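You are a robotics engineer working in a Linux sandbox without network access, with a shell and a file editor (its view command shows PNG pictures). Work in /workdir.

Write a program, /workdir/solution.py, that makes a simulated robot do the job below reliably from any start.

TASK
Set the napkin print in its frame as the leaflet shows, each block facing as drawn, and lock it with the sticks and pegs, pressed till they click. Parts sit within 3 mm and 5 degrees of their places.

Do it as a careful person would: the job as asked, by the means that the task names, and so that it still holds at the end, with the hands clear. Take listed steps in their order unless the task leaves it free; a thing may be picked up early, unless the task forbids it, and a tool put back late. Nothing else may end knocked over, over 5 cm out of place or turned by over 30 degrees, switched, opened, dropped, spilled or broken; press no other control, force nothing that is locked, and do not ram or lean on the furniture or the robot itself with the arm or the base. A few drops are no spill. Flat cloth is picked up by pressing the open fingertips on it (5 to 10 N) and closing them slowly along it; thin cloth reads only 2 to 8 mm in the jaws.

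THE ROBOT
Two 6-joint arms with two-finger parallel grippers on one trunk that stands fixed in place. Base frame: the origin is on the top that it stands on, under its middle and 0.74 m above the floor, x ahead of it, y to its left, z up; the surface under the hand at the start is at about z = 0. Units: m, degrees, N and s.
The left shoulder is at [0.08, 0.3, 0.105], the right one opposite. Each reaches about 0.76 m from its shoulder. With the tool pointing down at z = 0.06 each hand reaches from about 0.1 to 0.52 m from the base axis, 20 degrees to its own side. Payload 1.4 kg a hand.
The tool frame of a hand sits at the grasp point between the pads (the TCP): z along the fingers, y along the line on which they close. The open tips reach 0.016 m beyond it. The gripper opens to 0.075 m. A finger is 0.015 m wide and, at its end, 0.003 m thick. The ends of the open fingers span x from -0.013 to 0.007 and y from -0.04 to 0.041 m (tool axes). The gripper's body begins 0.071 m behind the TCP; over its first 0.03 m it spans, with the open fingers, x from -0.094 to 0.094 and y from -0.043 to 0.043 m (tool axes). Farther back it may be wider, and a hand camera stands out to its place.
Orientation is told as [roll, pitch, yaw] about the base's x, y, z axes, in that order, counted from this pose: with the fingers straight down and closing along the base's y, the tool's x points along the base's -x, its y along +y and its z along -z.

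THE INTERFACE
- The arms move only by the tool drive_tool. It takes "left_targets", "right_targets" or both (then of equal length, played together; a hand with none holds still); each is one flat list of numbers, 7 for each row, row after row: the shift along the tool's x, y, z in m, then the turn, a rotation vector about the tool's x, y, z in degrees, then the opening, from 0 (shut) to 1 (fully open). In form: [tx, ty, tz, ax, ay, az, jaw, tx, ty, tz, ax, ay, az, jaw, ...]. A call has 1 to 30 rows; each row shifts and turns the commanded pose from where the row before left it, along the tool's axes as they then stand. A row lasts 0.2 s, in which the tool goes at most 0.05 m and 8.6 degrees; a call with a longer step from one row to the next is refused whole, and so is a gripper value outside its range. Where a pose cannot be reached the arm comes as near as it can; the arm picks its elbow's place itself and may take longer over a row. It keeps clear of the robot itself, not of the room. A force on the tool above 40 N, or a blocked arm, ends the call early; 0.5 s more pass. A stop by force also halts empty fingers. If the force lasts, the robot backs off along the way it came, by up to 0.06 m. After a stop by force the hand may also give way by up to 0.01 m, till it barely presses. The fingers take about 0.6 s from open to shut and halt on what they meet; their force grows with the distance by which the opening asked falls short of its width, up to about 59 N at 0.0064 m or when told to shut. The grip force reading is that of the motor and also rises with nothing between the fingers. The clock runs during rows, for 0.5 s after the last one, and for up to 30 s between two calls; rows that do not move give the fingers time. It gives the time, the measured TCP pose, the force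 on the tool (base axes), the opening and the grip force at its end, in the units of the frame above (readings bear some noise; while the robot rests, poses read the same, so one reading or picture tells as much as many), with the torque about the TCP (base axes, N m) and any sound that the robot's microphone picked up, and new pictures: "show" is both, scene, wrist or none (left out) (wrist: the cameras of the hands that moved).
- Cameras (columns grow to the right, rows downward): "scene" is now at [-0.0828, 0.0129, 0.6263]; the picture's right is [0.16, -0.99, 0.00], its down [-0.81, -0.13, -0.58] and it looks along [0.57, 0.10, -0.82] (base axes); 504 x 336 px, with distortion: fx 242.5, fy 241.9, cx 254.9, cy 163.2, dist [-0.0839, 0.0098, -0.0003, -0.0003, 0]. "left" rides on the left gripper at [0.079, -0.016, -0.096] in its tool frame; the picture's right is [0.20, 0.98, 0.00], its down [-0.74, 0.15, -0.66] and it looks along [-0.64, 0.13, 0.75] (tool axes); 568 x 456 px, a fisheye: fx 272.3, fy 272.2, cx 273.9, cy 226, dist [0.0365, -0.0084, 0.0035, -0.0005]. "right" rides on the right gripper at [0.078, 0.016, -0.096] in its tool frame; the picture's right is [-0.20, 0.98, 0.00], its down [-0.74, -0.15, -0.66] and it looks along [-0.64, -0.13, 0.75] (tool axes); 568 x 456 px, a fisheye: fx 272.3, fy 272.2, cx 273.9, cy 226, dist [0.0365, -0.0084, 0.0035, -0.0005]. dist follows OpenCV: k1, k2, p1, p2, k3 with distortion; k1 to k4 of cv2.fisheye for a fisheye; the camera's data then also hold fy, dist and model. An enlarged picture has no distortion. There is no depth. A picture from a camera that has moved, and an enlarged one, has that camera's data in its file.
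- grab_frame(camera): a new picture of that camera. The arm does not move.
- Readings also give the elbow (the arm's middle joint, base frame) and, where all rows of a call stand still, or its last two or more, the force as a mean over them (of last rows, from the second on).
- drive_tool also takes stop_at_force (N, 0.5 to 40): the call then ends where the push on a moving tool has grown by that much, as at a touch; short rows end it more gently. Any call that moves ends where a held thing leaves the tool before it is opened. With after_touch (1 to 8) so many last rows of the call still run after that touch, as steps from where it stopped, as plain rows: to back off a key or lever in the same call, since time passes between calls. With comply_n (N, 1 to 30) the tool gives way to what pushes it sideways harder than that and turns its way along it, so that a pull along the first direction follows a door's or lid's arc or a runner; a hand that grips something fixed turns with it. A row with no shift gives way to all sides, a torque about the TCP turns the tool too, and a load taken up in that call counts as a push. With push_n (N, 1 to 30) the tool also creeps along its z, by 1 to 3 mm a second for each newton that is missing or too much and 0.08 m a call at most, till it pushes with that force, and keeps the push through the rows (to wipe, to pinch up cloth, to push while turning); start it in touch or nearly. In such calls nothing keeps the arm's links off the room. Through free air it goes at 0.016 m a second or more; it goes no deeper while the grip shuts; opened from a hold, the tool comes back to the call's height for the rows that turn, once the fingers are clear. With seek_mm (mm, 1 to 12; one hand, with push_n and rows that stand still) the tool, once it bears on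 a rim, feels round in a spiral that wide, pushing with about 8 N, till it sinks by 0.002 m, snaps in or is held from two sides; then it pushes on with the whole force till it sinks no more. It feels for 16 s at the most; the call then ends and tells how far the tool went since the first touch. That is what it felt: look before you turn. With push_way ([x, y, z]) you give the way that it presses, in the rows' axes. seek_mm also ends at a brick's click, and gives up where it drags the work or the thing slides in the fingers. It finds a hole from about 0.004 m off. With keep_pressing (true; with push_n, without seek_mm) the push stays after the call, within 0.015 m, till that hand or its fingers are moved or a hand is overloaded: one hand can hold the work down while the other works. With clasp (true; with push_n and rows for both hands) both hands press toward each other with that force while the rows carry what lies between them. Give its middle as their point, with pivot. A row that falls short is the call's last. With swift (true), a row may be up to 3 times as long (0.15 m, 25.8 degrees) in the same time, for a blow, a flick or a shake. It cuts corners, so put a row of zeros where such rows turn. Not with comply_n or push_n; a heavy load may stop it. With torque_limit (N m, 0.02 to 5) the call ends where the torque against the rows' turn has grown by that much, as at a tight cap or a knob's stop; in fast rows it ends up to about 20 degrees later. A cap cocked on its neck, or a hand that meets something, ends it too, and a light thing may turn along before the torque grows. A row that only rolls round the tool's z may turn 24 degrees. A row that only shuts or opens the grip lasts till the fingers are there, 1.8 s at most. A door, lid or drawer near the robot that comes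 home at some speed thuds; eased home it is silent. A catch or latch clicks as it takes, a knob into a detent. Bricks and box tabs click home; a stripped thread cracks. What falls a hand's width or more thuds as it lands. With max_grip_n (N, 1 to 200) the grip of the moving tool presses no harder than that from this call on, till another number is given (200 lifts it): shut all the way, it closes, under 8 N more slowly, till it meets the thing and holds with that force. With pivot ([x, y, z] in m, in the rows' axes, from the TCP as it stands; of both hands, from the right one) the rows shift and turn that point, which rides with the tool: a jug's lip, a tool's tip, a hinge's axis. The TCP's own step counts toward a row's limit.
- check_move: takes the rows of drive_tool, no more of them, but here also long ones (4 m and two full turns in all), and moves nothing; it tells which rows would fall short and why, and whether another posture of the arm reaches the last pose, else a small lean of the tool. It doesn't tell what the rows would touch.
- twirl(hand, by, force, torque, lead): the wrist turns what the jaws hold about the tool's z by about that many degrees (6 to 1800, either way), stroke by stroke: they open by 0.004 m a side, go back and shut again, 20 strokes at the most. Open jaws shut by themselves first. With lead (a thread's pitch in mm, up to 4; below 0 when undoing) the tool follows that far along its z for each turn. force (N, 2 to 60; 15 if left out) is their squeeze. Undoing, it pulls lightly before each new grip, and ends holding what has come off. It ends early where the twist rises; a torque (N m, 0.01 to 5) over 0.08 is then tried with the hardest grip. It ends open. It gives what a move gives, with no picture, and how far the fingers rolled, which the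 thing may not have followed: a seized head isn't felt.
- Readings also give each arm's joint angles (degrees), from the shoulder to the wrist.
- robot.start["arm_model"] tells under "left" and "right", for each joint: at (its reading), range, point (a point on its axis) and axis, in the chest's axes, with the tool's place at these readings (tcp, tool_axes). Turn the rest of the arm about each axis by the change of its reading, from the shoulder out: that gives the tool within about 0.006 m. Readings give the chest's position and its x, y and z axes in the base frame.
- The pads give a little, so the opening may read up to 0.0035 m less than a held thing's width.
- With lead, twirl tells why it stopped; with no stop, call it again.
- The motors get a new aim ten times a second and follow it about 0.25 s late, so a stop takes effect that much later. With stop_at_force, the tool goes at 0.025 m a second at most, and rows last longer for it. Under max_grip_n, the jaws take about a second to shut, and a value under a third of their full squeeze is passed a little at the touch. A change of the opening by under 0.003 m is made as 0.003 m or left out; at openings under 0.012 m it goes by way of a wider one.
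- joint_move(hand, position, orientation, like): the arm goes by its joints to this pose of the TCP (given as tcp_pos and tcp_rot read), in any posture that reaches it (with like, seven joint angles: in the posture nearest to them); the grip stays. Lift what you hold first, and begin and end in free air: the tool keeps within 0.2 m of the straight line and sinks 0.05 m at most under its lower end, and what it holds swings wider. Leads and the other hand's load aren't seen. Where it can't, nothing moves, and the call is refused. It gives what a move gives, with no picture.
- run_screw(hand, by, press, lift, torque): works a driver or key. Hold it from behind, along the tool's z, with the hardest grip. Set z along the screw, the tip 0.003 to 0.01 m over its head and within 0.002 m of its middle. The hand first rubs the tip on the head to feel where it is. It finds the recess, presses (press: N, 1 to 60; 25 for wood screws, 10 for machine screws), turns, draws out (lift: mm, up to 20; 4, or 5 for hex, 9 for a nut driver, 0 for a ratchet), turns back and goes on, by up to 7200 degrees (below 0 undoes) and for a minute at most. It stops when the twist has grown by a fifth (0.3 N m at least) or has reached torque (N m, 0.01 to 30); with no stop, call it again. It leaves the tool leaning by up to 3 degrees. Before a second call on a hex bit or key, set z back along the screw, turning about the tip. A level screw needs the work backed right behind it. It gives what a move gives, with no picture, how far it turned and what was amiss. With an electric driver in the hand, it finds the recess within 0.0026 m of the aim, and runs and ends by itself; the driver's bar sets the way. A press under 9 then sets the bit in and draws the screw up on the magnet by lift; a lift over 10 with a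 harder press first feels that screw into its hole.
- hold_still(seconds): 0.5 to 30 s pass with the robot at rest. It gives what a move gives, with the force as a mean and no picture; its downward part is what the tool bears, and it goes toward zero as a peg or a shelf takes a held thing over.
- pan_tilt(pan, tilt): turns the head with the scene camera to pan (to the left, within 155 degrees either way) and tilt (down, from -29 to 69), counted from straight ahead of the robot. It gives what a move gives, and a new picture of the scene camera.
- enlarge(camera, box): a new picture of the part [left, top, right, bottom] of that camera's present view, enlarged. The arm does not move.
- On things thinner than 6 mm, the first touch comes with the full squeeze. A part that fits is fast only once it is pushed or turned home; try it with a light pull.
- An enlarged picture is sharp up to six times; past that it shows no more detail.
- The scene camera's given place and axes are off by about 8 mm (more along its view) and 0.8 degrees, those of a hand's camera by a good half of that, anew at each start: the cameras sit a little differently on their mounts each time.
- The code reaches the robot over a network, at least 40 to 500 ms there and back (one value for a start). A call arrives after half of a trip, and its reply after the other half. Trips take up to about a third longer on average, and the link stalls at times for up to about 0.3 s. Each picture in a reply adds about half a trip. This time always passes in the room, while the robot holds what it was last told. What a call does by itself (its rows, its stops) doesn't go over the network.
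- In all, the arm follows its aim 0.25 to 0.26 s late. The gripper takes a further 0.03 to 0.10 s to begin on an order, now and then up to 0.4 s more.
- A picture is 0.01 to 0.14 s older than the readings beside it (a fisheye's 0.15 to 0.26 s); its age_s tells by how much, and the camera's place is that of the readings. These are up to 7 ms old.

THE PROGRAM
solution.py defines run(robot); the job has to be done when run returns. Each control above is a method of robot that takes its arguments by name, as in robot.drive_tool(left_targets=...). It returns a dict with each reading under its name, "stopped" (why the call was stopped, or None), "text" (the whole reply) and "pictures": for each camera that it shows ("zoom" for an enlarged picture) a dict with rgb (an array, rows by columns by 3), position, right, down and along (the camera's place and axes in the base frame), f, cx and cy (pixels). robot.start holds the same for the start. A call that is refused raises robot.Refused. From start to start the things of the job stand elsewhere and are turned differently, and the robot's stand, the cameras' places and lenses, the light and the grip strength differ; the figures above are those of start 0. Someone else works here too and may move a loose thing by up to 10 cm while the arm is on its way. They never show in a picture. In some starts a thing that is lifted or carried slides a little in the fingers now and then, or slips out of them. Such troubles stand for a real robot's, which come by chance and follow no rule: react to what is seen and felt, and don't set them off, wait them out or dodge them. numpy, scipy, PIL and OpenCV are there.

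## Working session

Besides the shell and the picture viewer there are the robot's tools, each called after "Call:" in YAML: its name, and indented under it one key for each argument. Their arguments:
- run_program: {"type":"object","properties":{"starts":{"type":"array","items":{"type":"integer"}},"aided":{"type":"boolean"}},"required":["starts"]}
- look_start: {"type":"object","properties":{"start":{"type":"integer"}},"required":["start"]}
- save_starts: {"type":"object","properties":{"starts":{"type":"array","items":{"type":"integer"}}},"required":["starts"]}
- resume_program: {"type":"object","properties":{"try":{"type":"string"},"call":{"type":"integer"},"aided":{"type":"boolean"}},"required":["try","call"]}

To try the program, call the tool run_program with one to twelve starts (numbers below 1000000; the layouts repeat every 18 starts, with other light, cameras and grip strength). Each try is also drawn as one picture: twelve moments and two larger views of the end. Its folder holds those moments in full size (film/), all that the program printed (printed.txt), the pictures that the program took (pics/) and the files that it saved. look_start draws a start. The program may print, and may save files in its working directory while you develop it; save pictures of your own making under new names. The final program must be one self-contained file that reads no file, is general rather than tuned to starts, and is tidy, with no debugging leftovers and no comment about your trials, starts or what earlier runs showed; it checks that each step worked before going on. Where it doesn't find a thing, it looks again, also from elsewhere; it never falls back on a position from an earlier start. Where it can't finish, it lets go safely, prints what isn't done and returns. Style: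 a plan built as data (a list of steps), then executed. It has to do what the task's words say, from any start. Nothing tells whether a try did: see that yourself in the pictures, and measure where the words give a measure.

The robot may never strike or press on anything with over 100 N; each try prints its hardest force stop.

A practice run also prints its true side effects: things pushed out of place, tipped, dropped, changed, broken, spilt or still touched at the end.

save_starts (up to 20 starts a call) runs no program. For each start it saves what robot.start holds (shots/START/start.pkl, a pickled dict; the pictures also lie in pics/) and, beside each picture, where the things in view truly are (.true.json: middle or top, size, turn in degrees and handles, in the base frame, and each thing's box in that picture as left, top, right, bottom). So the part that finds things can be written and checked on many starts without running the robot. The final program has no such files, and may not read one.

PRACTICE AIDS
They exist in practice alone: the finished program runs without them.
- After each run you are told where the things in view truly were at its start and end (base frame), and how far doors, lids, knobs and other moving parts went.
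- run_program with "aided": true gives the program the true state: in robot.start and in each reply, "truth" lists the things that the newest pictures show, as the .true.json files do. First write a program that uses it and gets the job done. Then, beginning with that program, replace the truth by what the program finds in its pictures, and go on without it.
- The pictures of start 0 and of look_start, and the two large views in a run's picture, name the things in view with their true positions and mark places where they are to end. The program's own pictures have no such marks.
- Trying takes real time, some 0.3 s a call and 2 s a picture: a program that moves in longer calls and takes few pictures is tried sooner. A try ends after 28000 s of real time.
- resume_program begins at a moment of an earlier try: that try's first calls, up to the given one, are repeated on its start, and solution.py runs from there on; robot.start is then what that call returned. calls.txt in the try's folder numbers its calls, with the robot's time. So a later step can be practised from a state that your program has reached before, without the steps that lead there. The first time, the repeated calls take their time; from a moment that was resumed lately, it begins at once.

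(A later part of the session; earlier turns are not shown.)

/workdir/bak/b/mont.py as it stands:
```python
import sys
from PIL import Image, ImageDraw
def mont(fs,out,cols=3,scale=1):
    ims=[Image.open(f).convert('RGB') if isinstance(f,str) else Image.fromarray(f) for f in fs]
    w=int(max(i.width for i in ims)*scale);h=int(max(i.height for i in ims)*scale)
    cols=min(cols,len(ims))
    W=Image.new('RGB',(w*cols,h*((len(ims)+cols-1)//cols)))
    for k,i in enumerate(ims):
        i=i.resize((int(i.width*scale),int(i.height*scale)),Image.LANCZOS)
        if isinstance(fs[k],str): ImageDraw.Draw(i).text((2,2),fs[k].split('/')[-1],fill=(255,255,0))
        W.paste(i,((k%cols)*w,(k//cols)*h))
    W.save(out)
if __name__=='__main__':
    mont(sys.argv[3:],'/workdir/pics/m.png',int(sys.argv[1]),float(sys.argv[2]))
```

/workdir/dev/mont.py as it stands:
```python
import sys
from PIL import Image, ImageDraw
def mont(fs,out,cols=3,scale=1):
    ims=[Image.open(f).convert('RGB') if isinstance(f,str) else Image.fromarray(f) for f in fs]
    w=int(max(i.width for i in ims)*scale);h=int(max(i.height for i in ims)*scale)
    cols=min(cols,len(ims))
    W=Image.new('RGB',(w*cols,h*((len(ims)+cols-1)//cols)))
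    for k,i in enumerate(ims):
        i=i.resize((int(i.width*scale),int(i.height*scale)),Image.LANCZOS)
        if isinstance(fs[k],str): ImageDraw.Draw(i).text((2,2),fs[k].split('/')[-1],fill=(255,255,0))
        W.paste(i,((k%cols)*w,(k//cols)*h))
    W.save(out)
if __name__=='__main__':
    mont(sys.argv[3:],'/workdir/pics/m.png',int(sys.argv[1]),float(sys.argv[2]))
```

```bash
cd /workdir; head -50 runs/044_start269/log.txt | grep -v lag | cut -c1-150; grep "glance r" runs/044_start269/log.txt | awk '{printf "%s:%s ",$3,$4}'; R=runs/044_start269; python dev/mont.py 3 0.55 $R/v002.jpg $R/v012.jpg $R/v015.jpg $R/v023.jpg $R/v040.jpg $R/v008.jpg
```

```text
    anchor left 2 [-0.3 -1.1 -1.9 -0.2  0.3 -0.2] -> [ 0.3  0.3 -0.8 -0.1  0.3 -0.2]
    anchor right 4 [-0.6  0.  -2.7  0.2  0.2  0.2] -> [-0.3 -0.6  0.4 -0.1  0.2 -0. ]
SURVEY 13 missing {} placed 0 v001
  fingers 0.92
      glance l 22 0.75 [ 8.2  6.8 -1.   2.4  1.4 -1.1]
      glance l 26 0.87 [ 0.6 -1.8 -0.7 -0.1 -0.5  0.1]
      glance l 30 0.89 [ 3.7  0.8 -2.1  0.3  0.2  0.4]
      glance l 34 0.68 [-1.6  1.7 -4.8  0.4  0.5 -0.4]
      glance l 38 0.78 [ 0.1  0.2 -0.2 -0.2  0.   0.2]
      glance l 42 0.85 [ 1.   1.3 -0.   0.1 -0.1 -0.1]
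  fingers 0.9
      glance r 54 0.69 [ 5.1 -0.5 -0.1 -2.8  1.6  2.3]
      glance r 58 0.71 [ 3.1 -2.8 -0.3 -0.  -0.  -0.5]
      glance r 62 0.66 [-0.3  2.3  0.3 -0.2 -0.1 -0. ]
      glance r 66 0.62 [-1.8 -2.2 -1.6 -0.5  0.4 -0.4]
      glance r 70 0.64 [ 0.7  0.4  0.7  0.4 -0.   0.1]
      glance r 74 0.66 [-0.4 -1.6 -0.4 -0.1  0.2 -0.2]
FETCH far left corner call 74 t 147.0 cpu 36
  pick corner right cost 2.4 at [149.6  15.8  11.6] lean 0 0 tip 11.6 to [49.5 73.5 21.5] final
      glance r 80 0.65 [ 2.9 -2.6 -2.  -0.9 -0.5  0. ]
    examine corner 0.83 [-0.   7.7 -0.  -0.  -0.  -0.3]  v002
FETCH far left corner call 80 t 153.6 cpu 37
  pick corner left cost 2.5 at [418.8  79.6  20.6] lean 0 0 tip 20.6 to [49.5 73.5 21.5] final
      glance l 90 0.83 [ 1.   2.4  1.1 -0.3 -0.2  0.3]
    examine corner 0.92 [-0.2  0.6  0.   0.  -0.   0.3]  v003
      glance l 94 0.84 [-0.2 -0.3 -0.3 -0.1  0.   0.1]
    examine corner 0.92 [ 0.2  0.5 -0.   0.  -0.   0.9]  v004
      glance l 100 0.81 [ 0.9 -0.4 -0.5 -0.2 -0.  -0.1]
    grip 0.9 [ 1.   0.1 -2.1  0.1  0.5 -0. ] w 22.6 v005
      glance l 105 0.78 [ 0.6 -0.3 -0.7 -0.  -0.1  0. ]
    grip 0.89 [-0.  -0.  -0.1 -0.  -0.1  0.1] w 22.6 v006
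54:0.69 58:0.71 62:0.66 66:0.62 70:0.64 74:0.66 80:0.65 129:0.89 134:0.89 136:0.9 147:0.7 153:0.69 157:0.7 162:0.89 169:0.61 189:0.68 194:0.86 198:0.65 204:0.64 208:0.5 212:0.63 218:0.65 223:0.66 225:0.66 231:0.64 235:0.58 239:0.61 245:0.81 248:0.81 255:0.59 263:0.58 267:0.58 273:0.66 280:0.62 286:0.97 288:0.98 296:0.66 301:0.62 305:0.61 310:0.58 317:0.59 390:0.6 395:0.59 397:0.55 404:0.73 409:0.69 413:0.71 418:0.67 425:0.64 499:0.62 509:0.63 527:0.71 534:0.68 552:0.58 578:0.67 638:0.59 670:0.0 677:0.66 706:0.7 746:0.62 748:0.59 753:0.86 756:0.85 763:0.73 797:0.61 802:0.62 804:0.59 809:0.72 843:0.88 845:0.86 850:0.72 884:0.61 887:0.59 892:0.73 926:0.88 928:0.83 933:0.73 967:0.62 972:0.61 974:0.58 981:0.73 
```

View /workdir/pics/m.png

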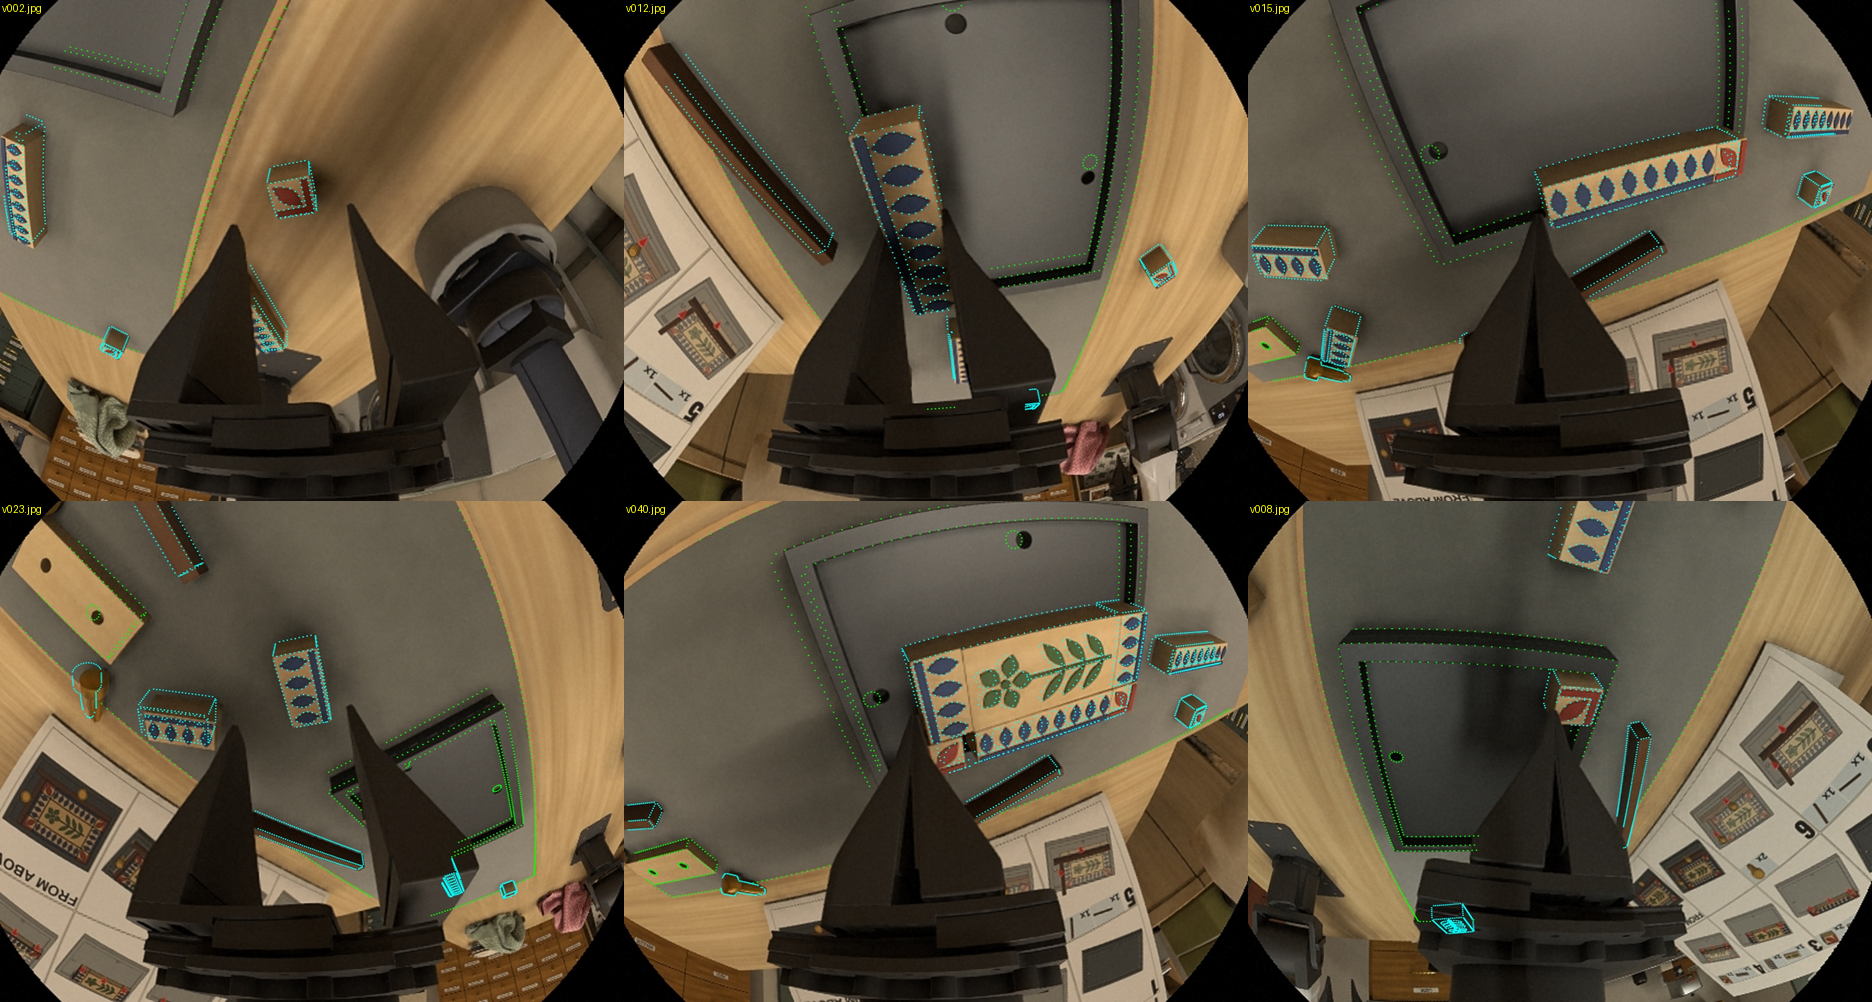

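```bash
cd /workdir; ls; ls dev; wc -l dev/k_*.py; cat dev/k_world.py
```

```text
bak
dev
log.txt
pics
runs
shots
solution.py
start0
b.sh
base0.py
cam0.py
draw.py
e1.py
e2.py
e3.py
e4.py
e5.py
e6.py
e7.py
ed.py
grips.pkl
gt.py
gt2.py
hand0.py
k_edges.py
k_find.py
k_geom.py
k_hand.py
k_job.py
k_kin.py
k_plan.py
k_run.py
k_shapes.py
k_steps.py
k_view.py
k_world.py
lg.sh
load.py
mk.sh
mont.py
plot.py
r.sh
rp.py
sv.py
x0.py
x1.py
x2.py
x3.py
x4.py
x5.py
x6.py
x7.py
x8.py
   226 dev/k_edges.py
   197 dev/k_find.py
    97 dev/k_geom.py
   318 dev/k_hand.py
   553 dev/k_job.py
    72 dev/k_kin.py
   183 dev/k_plan.py
    14 dev/k_run.py
   197 dev/k_shapes.py
    37 dev/k_steps.py
    58 dev/k_view.py
   248 dev/k_world.py
  2200 total


SEEN = 0.52


@dataclass(eq=False)
class Part:
    """A block, stick or peg; `step` is set once it is in the frame.

    `variants` holds the turns that leave a block's outline as it is, each with the evidence that its ink lies so.
    """
    kind: str
    pose: np.ndarray
    step: "Step" = None
    variants: list = None
    looks: int = 0
    pushes: int = 0
    locked: bool = False

    @property
    def shape(self):
        return SHAPES[self.kind]

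    @property
    def ink_known(self):
        return all(R[2, 2] > 0.5 or score < -8 for R, score in self.variants or ())

    def solids(self):
        return [solid.moved(self.pose) for solid in self.shape.solids]


@dataclass
class Glance:
    """A picture with the true pose of its camera."""
    view: View
    camera: np.ndarray
    hand: Hand = None
    match: float = 0.0
    blinds: list = ()

    def share(self, points, marked):
        """What share of some points shows at marked pixels."""
        return self.view.sample(self.view.pixels(carry(inv(self.camera), points)), np.float32(marked)).mean()


class World:
    """What is known of the board and the things on it."""

    def __init__(self, board):
        self.board, self.frame = board, board @ FRAME_ON_BOARD
        self.parts, self.robot, self.leaflet, self.head = [], ROBOT_STAND, None, None
        self.tops = [box((-300, -900, -30), (900, 900, 0))] + [solid.moved(T) for shape, T in self.landmarks() for solid in shape.solids]

    def landmarks(self):
        return [(BOARD, self.board), (FRAME, self.frame)]

    def furniture(self):
        return [self.leaflet, DRESS_FORM.moved(self.board)]

    def obstacles(self, but=None):
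        return self.tops + self.robot + self.furniture() + self.part_solids(but)

    def part_solids(self, but=None):
        return [solid for part in self.parts if part is not but for solid in part.solids()]

    def part_for(self, step):
        return next((part for part in self.parts if part.step is step), None)

    def missing(self):
        return collections.Counter(step.kind for step in PLAN) - collections.Counter(part.kind for part in self.parts)

    def within_bounds(self, points):
        """Whether points of the table's plane lie where a part may be."""
        x, y, _ = np.moveaxis(carry(inv(self.board), points), -1, 0)
        result = (points[..., 0] > 50) & (np.abs(y) < BOARD_HALF[1] + 160) & (x < BOARD_HALF[0] + np.where(y > 235, 30, 110))
        for solid in [*self.robot, self.leaflet]:
            result[result] = solid.distance(points[result] + Z) > 0
        return result

    def dropped(self, part, T, way, slack=1.5):
        """T moved along a downward direction to the lowest place at which the part is sunk into nothing by over `slack`."""
        shifts = np.outer(np.arange(30, -36, -0.75), way / -way[2])
        room = clearance(carry(T, part.shape.skin) + shifts[:, None], self.tops + self.part_solids(part), 1.0)
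        return shifted(T, shifts[np.argmax(room > -slack)] + (slack - 0.3) * way / way[2])

    def in_frame(self, point):
        return bool(np.all(np.abs(carry(inv(self.frame), point)[:2]) < FRAME_INNER))

    def ground(self, point):
        """The height of the top under a point."""
        on_board = carry(inv(self.board), point)[:2]
        if self.in_frame(point):
            return BOARD_TOP + FLOOR
        if np.all((on_board > RACK_LOW[:2]) & (on_board < RACK_HIGH[:2])):
            return RACK_HIGH[2]
        return BOARD_TOP if np.all(np.abs(on_board) < BOARD_HALF) else 0.0

    def rested(self, kind, T):
        """The nearest pose in which a part lies plainly on the top under it."""
        if kind == "peg":
            return pose((*T[:2, 3], self.ground(T[:3, 3])), turn(heading(T[:3, 2]) * Z)) @ PEG_LYING
        face = nearest_axis(T[2, :3])
        height = self.ground(T[:3, 3]) + abs(SHAPES[kind].half @ face)
        return pose((*T[:2, 3], height), turn(swing(T[:3, :3] @ face, Z)) @ T[:3, :3])

    def screens(self, glance, but=(), landmarks=True):
        """The solids, in a camera's axes, that may hide something from it."""
        hand, back = glance.hand, inv(glance.camera)
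        if hand and hand.held:
            hand.held.pose = glance.camera @ inv(hand.mount) @ hand.grip
        result = [(solid.moved(back), 0.5) for part in self.parts if part not in but for solid in part.solids()]
        if landmarks:
            result += [(solid.moved(back @ T), -0.5) for shape, T in self.landmarks() for solid in shape.solids]
        if hand:
            result += [(solid.moved(inv(hand.mount)), 0.8) for solid in finger_solids(round(hand.width))]
        return result + [(solid.moved(back), 0.8) for solid in glance.blinds]

    def glance(self, hand):
        """Takes a picture with a hand's camera and corrects the arm by the board and the frame in it."""
        glance = Glance(hand.picture(), hand.tool @ hand.mount, hand)
        view, tool, screens = glance.view, hand.tool, self.screens(glance, landmarks=False)
        origin = pose(tool[:3, 3])
        group = Group([(shape, inv(origin) @ T) for shape, T in self.landmarks()])
        expected = inv(glance.camera) @ origin
        axes = np.kron(np.eye(2), glance.camera[:3, :3])
        doubt = hand.calibration.doubt(hand.joints)
        prior = axes.T @ inv(doubt) @ axes
        found = fit(view, group, expected, prior, screens, (8, 4, 3))
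        if found.match < 0.55 or np.trace(doubt[:3, :3]) > 25:
            start = slide_to_edges(view, group, expected, screens, 51)
            found = max(found, fit(view, group, start, prior, screens, (12, 8, 5, 3), expected), key=by_match)
        if found.match > 0.45:
            seen = origin @ inv(found.pose) @ inv(hand.mount)
            hand.calibration.learn(hand.joints, seen, axes @ found.information @ axes.T)
            glance.camera, glance.match = hand.tool @ hand.mount, found.match
        return glance

    def locate(self, glance, part, T, millimetres, degrees, reaches=(10, 5, 3), axes=np.eye(3), anchor=None):
        """Fits a part in a picture, starting from the pose T, which may be off by so much along and about `axes`."""
        back = inv(glance.camera)
        found = fit(glance.view, part.shape, back @ T, spread(millimetres, degrees, back[:3, :3] @ axes),
                    self.screens(glance, [part]), reaches, None if anchor is None else back @ anchor)
        found.pose = glance.camera @ found.pose
        return found

    def levelled(self, glance, part, found):
        """A sighting, or in its stead one of the part lying plainly on a top where that is as likely."""
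        found.pose = tidied(part.kind, found.pose)
        flat = self.rested(part.kind, found.pose)
        under_middle = min(self.ground(flat[:3, 3] + 5 * way) for way in (X, -X, Y, -Y))
        even = under_middle >= max(map(self.ground, carry(flat, part.shape.corners * 1.1)))
        unpropped = even * (0.2 if "stick" in part.kind else 0.1)
        if angle(flat[2, :3], found.pose[2, :3]) < 12:
            at = found.pose[:3, 3]
            flat = self.dropped(part, pose(at, flat), at - glance.camera[:3, 3], 3.2 if self.in_frame(at) else 1.5)
            if abs(self.rested(part.kind, flat)[2, 3] - flat[2, 3]) < 1.5:
                resting = self.locate(glance, part, self.rested(part.kind, flat), (4, 4, 0.3), (0.2, 0.2, 6), (4, 3))
                if resting.match > found.match - 0.05 - unpropped:
                    return Sighting(tidied(part.kind, resting.pose), max(resting.match, found.match), resting.count)
        if part.kind != "peg":
            found.match -= unpropped
        return found

    def size_up(self, glance, part, T):
        """Fits a part of which only a rough pose is known, and sets it on what lies under it."""
        sight = T[:3, 3] - glance.camera[:3, 3]
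        found = self.locate(glance, part, self.dropped(part, T, sight), (8, 8, 2), 8, (6, 4, 3))
        found = self.locate(glance, part, self.dropped(part, tidied(part.kind, found.pose), sight), (8, 8, 0.5), 8, (3,))
        return self.levelled(glance, part, found)

    def slid(self, glance, part, shifts=(-12, -8, -4, 0, 4)):
        """The best sighting of a part that may have slid a little along the frame's axes."""
        starts = [shifted(part.pose, self.frame[:3, :2] @ shift) for shift in itertools.product(shifts, repeat=2)]
        return max((self.locate(glance, part, T, (2, 2, 0.5), (1, 1, 3), (4, 3)) for T in starts), key=by_match)

    def still_there(self, glance, part):
        """Whether a part shows where it was; one that is in the frame is followed if it has been shifted a little."""
        found = self.slid(glance, part, [0])
        if found.match > 0.62 and max(apart(found.pose, part.pose)) < 4:
            if part.step is None:
                self.orient(glance, part)
            return True
        if part.step is None:
            return False
        if part.kind == "peg":
            head = carry(part.pose, part.shape.paint[part.shape.paint[:, 2] > 10])
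            return part.locked or glance.share(head, Search(glance).colours(self.board)["gold"]) > 0.4
        best = self.slid(glance, part)
        if best.match > max(0.6, found.match + 0.1):
            part.pose, part.pushes = best.pose, 0
        return best.match > 0.45

    def examine(self, glance, part):
        """Looks for a part at and around its last known pose; returns how well it was seen."""
        found = self.levelled(glance, part, self.locate(glance, part, part.pose, (3, 3, 1.5), (3, 3, 5)))
        if found.match < 0.72:
            search = Search(glance)
            rows, columns = np.indices(glance.view.valid.shape)
            near = np.linalg.norm(search.at_height(np.dstack([columns, rows]), part.pose[2, 3]) - part.pose[:3, 3], axis=-1) < 16
            lift = (self.ground(part.pose[:3, 3]) - BOARD_TOP) * Z
            colour = search.colours(self.board)[part.shape.colour] | isinstance(part.shape, Block)
            for T in search.peaks(part.shape, [[shifted(T, lift) for T in poses] for poses in lying_poses(part.kind)], near, 6):
                other = self.size_up(glance, part, T)
                before, after = (glance.share(carry(sighting.pose, part.shape.paint), colour) for sighting in (found, other))
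                if other.evidence > found.evidence + 4 and other.match > found.match + 0.04 and after >= before / 2:
                    found, part.variants = other, None
        if found.match > SEEN:
            part.pose = found.pose
            self.orient(glance, part)
        return found.match

    def orient(self, glance, part):
        """Weighs anew on which face of a block the ink is, and how it is turned there."""
        if not isinstance(part.shape, Block):
            return
        half = part.shape.half
        variants = part.variants or [(R, 0) for R in Rotation.create_group("O").as_matrix() if np.allclose(np.abs(R) @ half, half, atol=1)]
        sightings = [self.locate(glance, part, part.pose @ pose(axes=R), (1, 1, 0.3), 1, (3,)) for R, _ in variants]
        scores = np.array([max(score, -16) + found.evidence for (_, score), found in zip(variants, sightings)])
        leanings = [2 * (np.trace(R) > 2) - 5 * (found.pose[2, 2] < -0.7) for (R, _), found in zip(variants, sightings)]
        best = np.argmax(scores + leanings)
        if np.trace(variants[best][0]) < 2:
            part.pose = sightings[best].pose
        part.variants = [(variants[best][0].T @ R, score - scores[best]) for (R, _), score in zip(variants, scores)]


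def face_up(face):
    return turn(180 * X if face[2] < -0.9 else swing(face, Z))


def tidied(kind, T):
    """Of the poses in which a part looks the same, the one by which it is known."""
    if kind == "peg":
        return pose(T[:3, 3], turn(heading(T[:3, 2]) * Z) @ turn(angle(T[:3, 2], Z) * Y))
    if "stick" in kind and T[2, 2] < -0.7:
        return T @ pose(axes=turn(180 * X))
    return T


def find_fingers(hand):
    """Measures where a hand's camera sits, from its open fingers in its picture."""
    nominal, outline = inv(hand.mount), finger_outline(round(hand.width))
    whole = hand.picture()
    starts = [slide_to_edges(whole, outline, nominal, (), 33, (0,), (size,)) for size in np.linspace(0.85, 1.15, 11)]
    middle = whole.pixels(carry(nominal, (0, 0, -4)))
    enlarged = hand.picture([*middle - 115, *middle + 115])
    found = max((fit(enlarged, outline, pose(T[:3, 3], nominal), spread(5, 0.4), (), (12, 8, 5, 3), nominal) for T in starts), key=by_match)
    return Sighting(inv(found.pose), found.match)
```

```bash
cd /workdir; cat dev/k_hand.py
```

```text
class Trouble(Exception):
    """A step did not go as planned."""


class Defeat(Exception):
    """The job cannot be finished."""


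# A finger's cross sections from its tip back: z, the x of its slanted edge, and its inner and outer y.
FINGER = ((17, -6, 0, 2.8), (-11, -31, 1, 7.7), (-49, -96, 2, 22), (-71, -96, 2, 8))
FINGER_FRONT, TIP, WIDE_OPEN = 6.5, 17.0, 75.0
HAND_BODY = [box((-94, -43, -150), (6, 43, -71)), box((-100, -56, -230), (12, 56, -150)), box((6, -40, -130), (95, 40, -88))]
BODY_CORNERS = np.vstack([solid.corners for solid in HAND_BODY])


@functools.cache
def finger_solids(opening):
    return [Solid([(x, side * (opening / 2 + y), z) for z, back, *ys in pair for x in (back, FINGER_FRONT) for y in ys])
            for side in (1, -1) for pair in zip(FINGER, FINGER[1:])]


@functools.cache
def gripper_points(opening):
    """Points all over the gripper, to test it for room."""
    points = []
    for z in (TIP, 13, 8, 3, -3, -11, -20, -30, -40, -49, -60):
        back, *ys = (np.interp(-z, [-row[0] for row in FINGER], [row[i] for row in FINGER]) for i in (1, 2, 3))
        xs = np.linspace(back, FINGER_FRONT, min(6, math.ceil((FINGER_FRONT - back) / 6) + 1))
        points += [(x, side * (opening / 2 + y), z) for x in xs for y in ys for side in (1, -1)]
    for solid in HAND_BODY:
        grid = np.linspace(solid.corners.min(0), solid.corners.max(0), 4).T
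        points += [p for p in itertools.product(*grid) if solid.distance(np.array(p)) > -1]
    return np.array(points)


def finger_outline(opening):
    rows = []
    for out in (Y, -Y):
        def line(start, end, side, facing, weight, count):
            a, b = (np.array([x, out[1] * (opening / 2 + y), z]) for x, y, z in (start, end))
            rows.append(edge(a, b, side, facing, BRIGHTER, weight, np.linalg.norm(b - a) / count))

        line((6.5, -0.1, 14), (6.5, 2.1, -35), -out, [out], 1, 16)
        line((5.6, 3.2, 14), (5.6, 7.6, -10.8), out, [-out], 1, 8)
        line((5.6, 7.6, -10.8), (5.8, 21.8, -45), out, [-out], 1, 8)
        line((-8.3, -0.1, 14), (-34, 1.15, -14), -out, [-out], 1, 8)
        line((4.5, -0.1, 16), (-5.3, -0.1, 16), -out, [-out], 0.7, 8)
        line((5.9, 0.6, 16), (5.9, 2.2, 16), Z, (), 3, 3)
    return Shape(rows, finger_solids(opening)[:1])


class Calibration:
    """Where an arm's tool truly is for given joint readings, as a Kalman filter.

    The unknowns, six of each: the joints' offsets, their sag under load, their play, and the pose of the arm's base.
    """

    PLAY = np.array([0.25, 0.12, 0.12, 0.15, 0.2, 0.25])

    def __init__(self, linkage):
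        self.linkage, self.state = linkage, np.zeros(24)
        self.cover = np.diag(np.concatenate([[3.0] * 6, [0.3] * 6, self.PLAY, [10.0, 10.0, 5.0], [1.0] * 3]) ** 2)

    def base(self):
        return nudged(pose(self.linkage.base), self.state[18:]) @ pose(-self.linkage.base)

    def true_joints(self, joints):
        offset, sag, play = self.state[:18].reshape(3, 6)
        return joints + offset + sag * self.linkage.loads(joints) + play

    def tool(self, joints):
        return self.base() @ self.linkage.forward(self.true_joints(joints))

    def joints_for(self, T, near):
        """The readings that put the tool at T; they are exact for postures like `near`."""
        return self.linkage.inverse(inv(self.base()) @ T) - (self.true_joints(near) - near)

    def limits(self):
        """The least and the greatest readings that the joints reach; their stops are met at the true angles."""
        offset = self.state[:6]
        return self.linkage.low - np.minimum(offset, 0), self.linkage.high - np.maximum(offset, 0)

    def margin(self, joints):
        """How far the nearest joint is from its limit."""
        low, high = self.limits()
        return np.nan_to_num(np.minimum(joints - low, high - joints).min(-1), nan=-90.0)

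    def slopes(self, joints):
        points, axes = self.linkage.hinges(self.true_joints(joints))
        base, tip = self.base(), self.tool(joints)[:3, 3]
        points, axes = carry(base, np.vstack([points, [self.linkage.base] * 3])), np.vstack([axes @ base[:3, :3].T, X, Y, Z])
        turns = np.column_stack([np.radians(np.cross(axes, tip - points)), axes]).T
        own = turns[:, :6]
        return np.column_stack([own, own * self.linkage.loads(joints), own, np.eye(6)[:, :3], turns[:, 6:]])

    def moved(self, travel):
        kept = np.ones(24)
        kept[12:18] = np.exp(-np.abs(travel) / 3 - 0.05)
        self.state *= kept
        self.cover *= np.outer(kept, kept)
        self.cover[12:18, 12:18] += np.diag(self.PLAY ** 2 * (1 - kept[12:18] ** 2))

    def doubt(self, joints):
        """The covariance of the tool's pose as one picture would tell it."""
        slopes = self.slopes(joints)
        return slopes @ self.cover @ slopes.T + inv(spread(0.15, 0.08))

    def learn(self, joints, seen, information):
        """Takes in the tool's pose as seen; `information` is what the picture added to `doubt`."""
        before = self.state.copy()
        for _ in range(3):
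            slopes, doubt = self.slopes(joints), self.doubt(joints)
            gain = self.cover @ slopes.T @ inv(doubt)
            self.state = before + gain @ (difference(seen, self.tool(joints)) + slopes @ (self.state - before))
        self.cover -= gain @ (doubt - inv(inv(doubt) + information)) @ gain.T
        self.cover = (self.cover + self.cover.T) / 2


class Hand:
    """One arm with its gripper and camera. It is told true poses, and corrects for its errors and its friction."""

    STICTION = np.array([0.17, 0.33, 0.28, 0.25, 0.2, 0.25])
    TREMOR = np.outer([0.8, -0.68, 0.56, -0.44, 0.32, -0.2, 0.1, 0], [0.55, 1, 1, 1, 0.7, 0.8])
    STIFFNESS = np.array([1.4, 1.4, 1.4, 0.18, 0.18, 0.18])

    def __init__(self, robot, side):
        self.robot, self.side = robot, side
        self.linkage = Linkage(robot.start["arm_model"][side], np.array(robot.start["chest position"]))
        self.calibration = Calibration(self.linkage)
        self.joints, self.heard = self.linkage.at, ""
        self.note(robot.start)
        self.mount = inv(self.linkage.forward(self.joints)) @ View(robot.start["pictures"][side]).pose
        self.jaw, self.held, self.grip, self.taken_at = WIDE_OPEN, None, None, None
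        self.shunned, self.calibrated = [], False
        self.forget_aim()

    def note(self, reply):
        axes = Rotation.from_euler("xyz", reply[f"{self.side}_tcp_rot"], degrees=True).as_matrix() @ DOWN
        joints = self.linkage.inverse(pose(np.array(reply[f"{self.side}_tcp_pos"]) * 1000, axes))
        if np.isnan(joints).any():
            joints = np.array(reply[f"{self.side}_joint angles"])[self.linkage.used]
        self.calibration.moved(joints - self.joints)
        self.joints, self.width = joints, reply[f"{self.side}_width"] * 1000
        self.force = np.array(reply.get(f"{self.side}_mean force", reply[f"{self.side}_force"]))
        self.reply = reply
        self.heard += str(reply.get("heard", ""))

    def forget_aim(self):
        self.wanted, self.lead = self.joints, np.zeros(6)
        self.aim = self.linkage.forward(self.joints)

    @property
    def tool(self):
        return self.calibration.tool(self.joints)

    @property
    def goal(self):
        """Where the tool was last told to be."""
        return self.calibration.tool(self.wanted)

    def height_over(self, T):
        """How far the held part is above a pose."""
        return (self.tool @ self.grip - T)[2, 3]

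    def posture(self, T):
        """The joint readings for a pose; the tool points farther outward where the reach asks for it."""
        outward = np.cross(unit((T[:3, 3] - self.linkage.base) * [1, 1, 0]), Z)
        low, high = self.calibration.limits()
        for lean in range(90):
            leaning = turned(T, lean * outward)
            joints = self.calibration.joints_for(leaning, self.joints)
            if joints[3] < high[3] - 2:
                joints = self.calibration.joints_for(leaning, joints)
                return np.clip(joints, low + 1.5, high - 1.5)
        raise Trouble("a pose is out of reach")

    def targets(self, postures):
        poses = [self.aim, *map(self.linkage.forward, postures)]
        steps = [inv(A) @ B for A, B in zip(poses, poses[1:])]
        return {f"{self.side}_targets": [float(v) for T in steps for v in (*T[:3, 3] / 1000, *turn_of(T), self.jaw / WIDE_OPEN)]}

    def shun(self, T, cost):
        """Makes the planning avoid postures like the one for T."""
        self.shunned.append((self.calibration.joints_for(T, self.linkage.at), cost))

    def gets_to(self, T):
        """Asks the robot whether the arm can work at and around a pose without meeting the robot itself."""
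        try:
            around = [self.posture(shifted(P, 5 * aside)) for P in (self.ascent(T, 60)[-1], T @ pose(-50 * Z), T) for aside in (X, Y, -X, -Y)]
            stops = [self.wanted, self.tucked(self.wanted), self.tucked(around[0]), around[0]]
            way = [joints for a, b in zip(stops, stops[1:]) for joints in np.linspace(a, b, 7)[1:]] + around[1:]
            return "would meet" not in self.robot.check_move(**self.targets(way))["text"]
        except Trouble:
            return False
        except self.robot.Refused:
            return True

    def drive(self, aims, **options):
        for first in range(0, len(aims), 30):
            batch = aims[first:first + 30]
            self.note(self.robot.drive_tool(**self.targets(batch), **options))
            self.aim = self.linkage.forward(batch[-1])
            if self.reply["stopped"]:
                self.forget_aim()
                raise Trouble(f"the {self.side} arm was stopped: {self.reply['stopped']}")

    def play(self, postures, tremble=False, **options):
        """Moves through postures, one a row.

        Each aim leads its posture by the joints' friction. A fading tremor at the end shakes that friction out.
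        """
        aims = []
        for joints in postures:
            self.lead = np.clip(self.lead + 4 * (joints - self.wanted), -self.STICTION, self.STICTION)
            self.wanted = joints
            aims.append(joints + self.lead)
        if tremble:
            aims, self.lead = aims + list(self.wanted + self.TREMOR), np.zeros(6)
        self.drive(aims, **options)

    def anchor(self):
        """Commands the present posture outright, so that the rows, which are only steps, count from a known pose."""
        T, like = self.linkage.forward(self.wanted), np.array(self.reply[f"{self.side}_joint angles"])
        like[self.linkage.used] = self.wanted
        orientation = Rotation.from_matrix(T[:3, :3] @ DOWN).as_euler("xyz", degrees=True)
        self.note(self.robot.joint_move(hand=self.side, position=(T[:3, 3] / 1000).tolist(), orientation=orientation.tolist(), like=like.tolist()))
        self.aim, self.lead = T, np.zeros(6)

    def catch_up(self):
        """Mends, in free air, the error that rows leave behind when they fall short."""
        distance, rotation = apart(self.tool, self.goal)
        if distance > 40 or rotation > 15:
            self.forget_aim()
            raise Trouble(f"the {self.side} arm has not got there")
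        if distance > 6 or rotation > 1.5:
            self.anchor()

    def swing_to(self, start, end, millimetres=30.0):
        """Postures on the way from one to another by the joints."""
        poses = [self.linkage.forward(start + (end - start) * share) for share in np.linspace(0, 1, 9)]
        distance, rotation = np.max([apart(A, B) for A, B in zip(poses, poses[1:])], 0) * 8
        count = max(1, math.ceil(max(distance / millimetres, rotation / 6.5)))
        return list(np.linspace(start, end, count + 1)[1:])

    def way(self, poses, millimetres):
        """Postures on the straight lines from pose to pose."""
        postures = [self.posture(poses[0])]
        for start, end in zip(poses, poses[1:]):
            for T in between(start, end, 0.95 * millimetres, 6):
                postures += self.swing_to(postures[-1], self.posture(T), millimetres)
        return postures[1:]

    def ascent(self, T, rise):
        """The poses by which the tool rises from T; close to its shoulder it also gives way outward."""
        away = (T[:3, 3] - self.linkage.base) * [1, 1, 0]
        outward = min(150 - np.linalg.norm(away), rise - 10)
        if outward <= 0:
            return [T, shifted(T, rise * Z)]
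        return [T, shifted(T, 10 * Z), shifted(T, rise * Z + outward * unit(away))]

    def tucked(self, joints):
        """A posture with the same heading and roll in which the arm is drawn in and the hand is high."""
        home = self.posture(pose(self.linkage.base + (190, 0, 130), DOWN))
        return np.array([joints[0], *home[1:5], joints[5]])

    def move(self, *poses, step=12.0, **options):
        self.play(self.way([self.goal, *poses], step), **options)

    def settle(self, T):
        """Brings the tool to T in free air, by what the joints read."""
        self.move(T, step=8, tremble=True)
        for within in (1.0, 1.2, 1.4, 1.6, 1.9, 2.2, 2.6, 3.0, 3.5):
            off = max(apart(self.tool, self.goal))
            if off < within:
                return
            if barred := "would meet" in self.reply["text"]:
                self.shun(T, 3.0)
            if barred or off > 11:
                break
            self.lead = self.lead + 0.4 * (self.wanted - self.joints)
            self.lead /= max(1, np.abs(self.lead).max() / 1.2)
            self.drive(list(self.wanted + self.lead + self.TREMOR))
        raise Trouble(f"something is in the way of the {self.side} hand")

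    def bear(self, force, posture=None, tremble=False):
        """Presses with a force at the fingertips: the joints' aims go as far beyond a posture as their softness asks."""
        posture = self.wanted if posture is None else posture
        points, axes = self.linkage.hinges(posture)
        levers = carry(self.linkage.forward(posture), TIP * Z) - points
        aim = posture + np.cross(axes, levers) @ force / 1000 / self.STIFFNESS
        self.play(self.swing_to(self.wanted, aim, 4) + [aim] * 3, tremble)

    def press(self, T):
        """Presses straight down from the pose T, harder and harder, eases off, and tells whether something has clicked."""
        def upright():
            return self.posture(shifted(T, (self.tool - T)[2, 3] * Z))

        drift = np.zeros(6)
        for force in (10, 15, 20, 24, 28):
            if "snap" not in self.heard and np.linalg.norm(self.force) < 32:
                self.bear(-force * Z, upright() - drift)
                drift += 0.5 * (self.joints - upright())
        self.bear(0 * Z, upright())
        return "snap" in self.heard

    def open(self, millimetres, **options):
        self.jaw = float(np.clip(millimetres, 0, WIDE_OPEN))
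        self.play([self.wanted], **options)

    def picture(self, box=None):
        if box is None:
            return View(self.robot.grab_frame(camera=self.side)["pictures"][self.side])
        return View(self.robot.enlarge(camera=self.side, box=[round(v) for v in box])["pictures"]["zoom"])

    def fingers(self):
        return [solid.moved(self.tool) for solid in finger_solids(round(self.width))]
```

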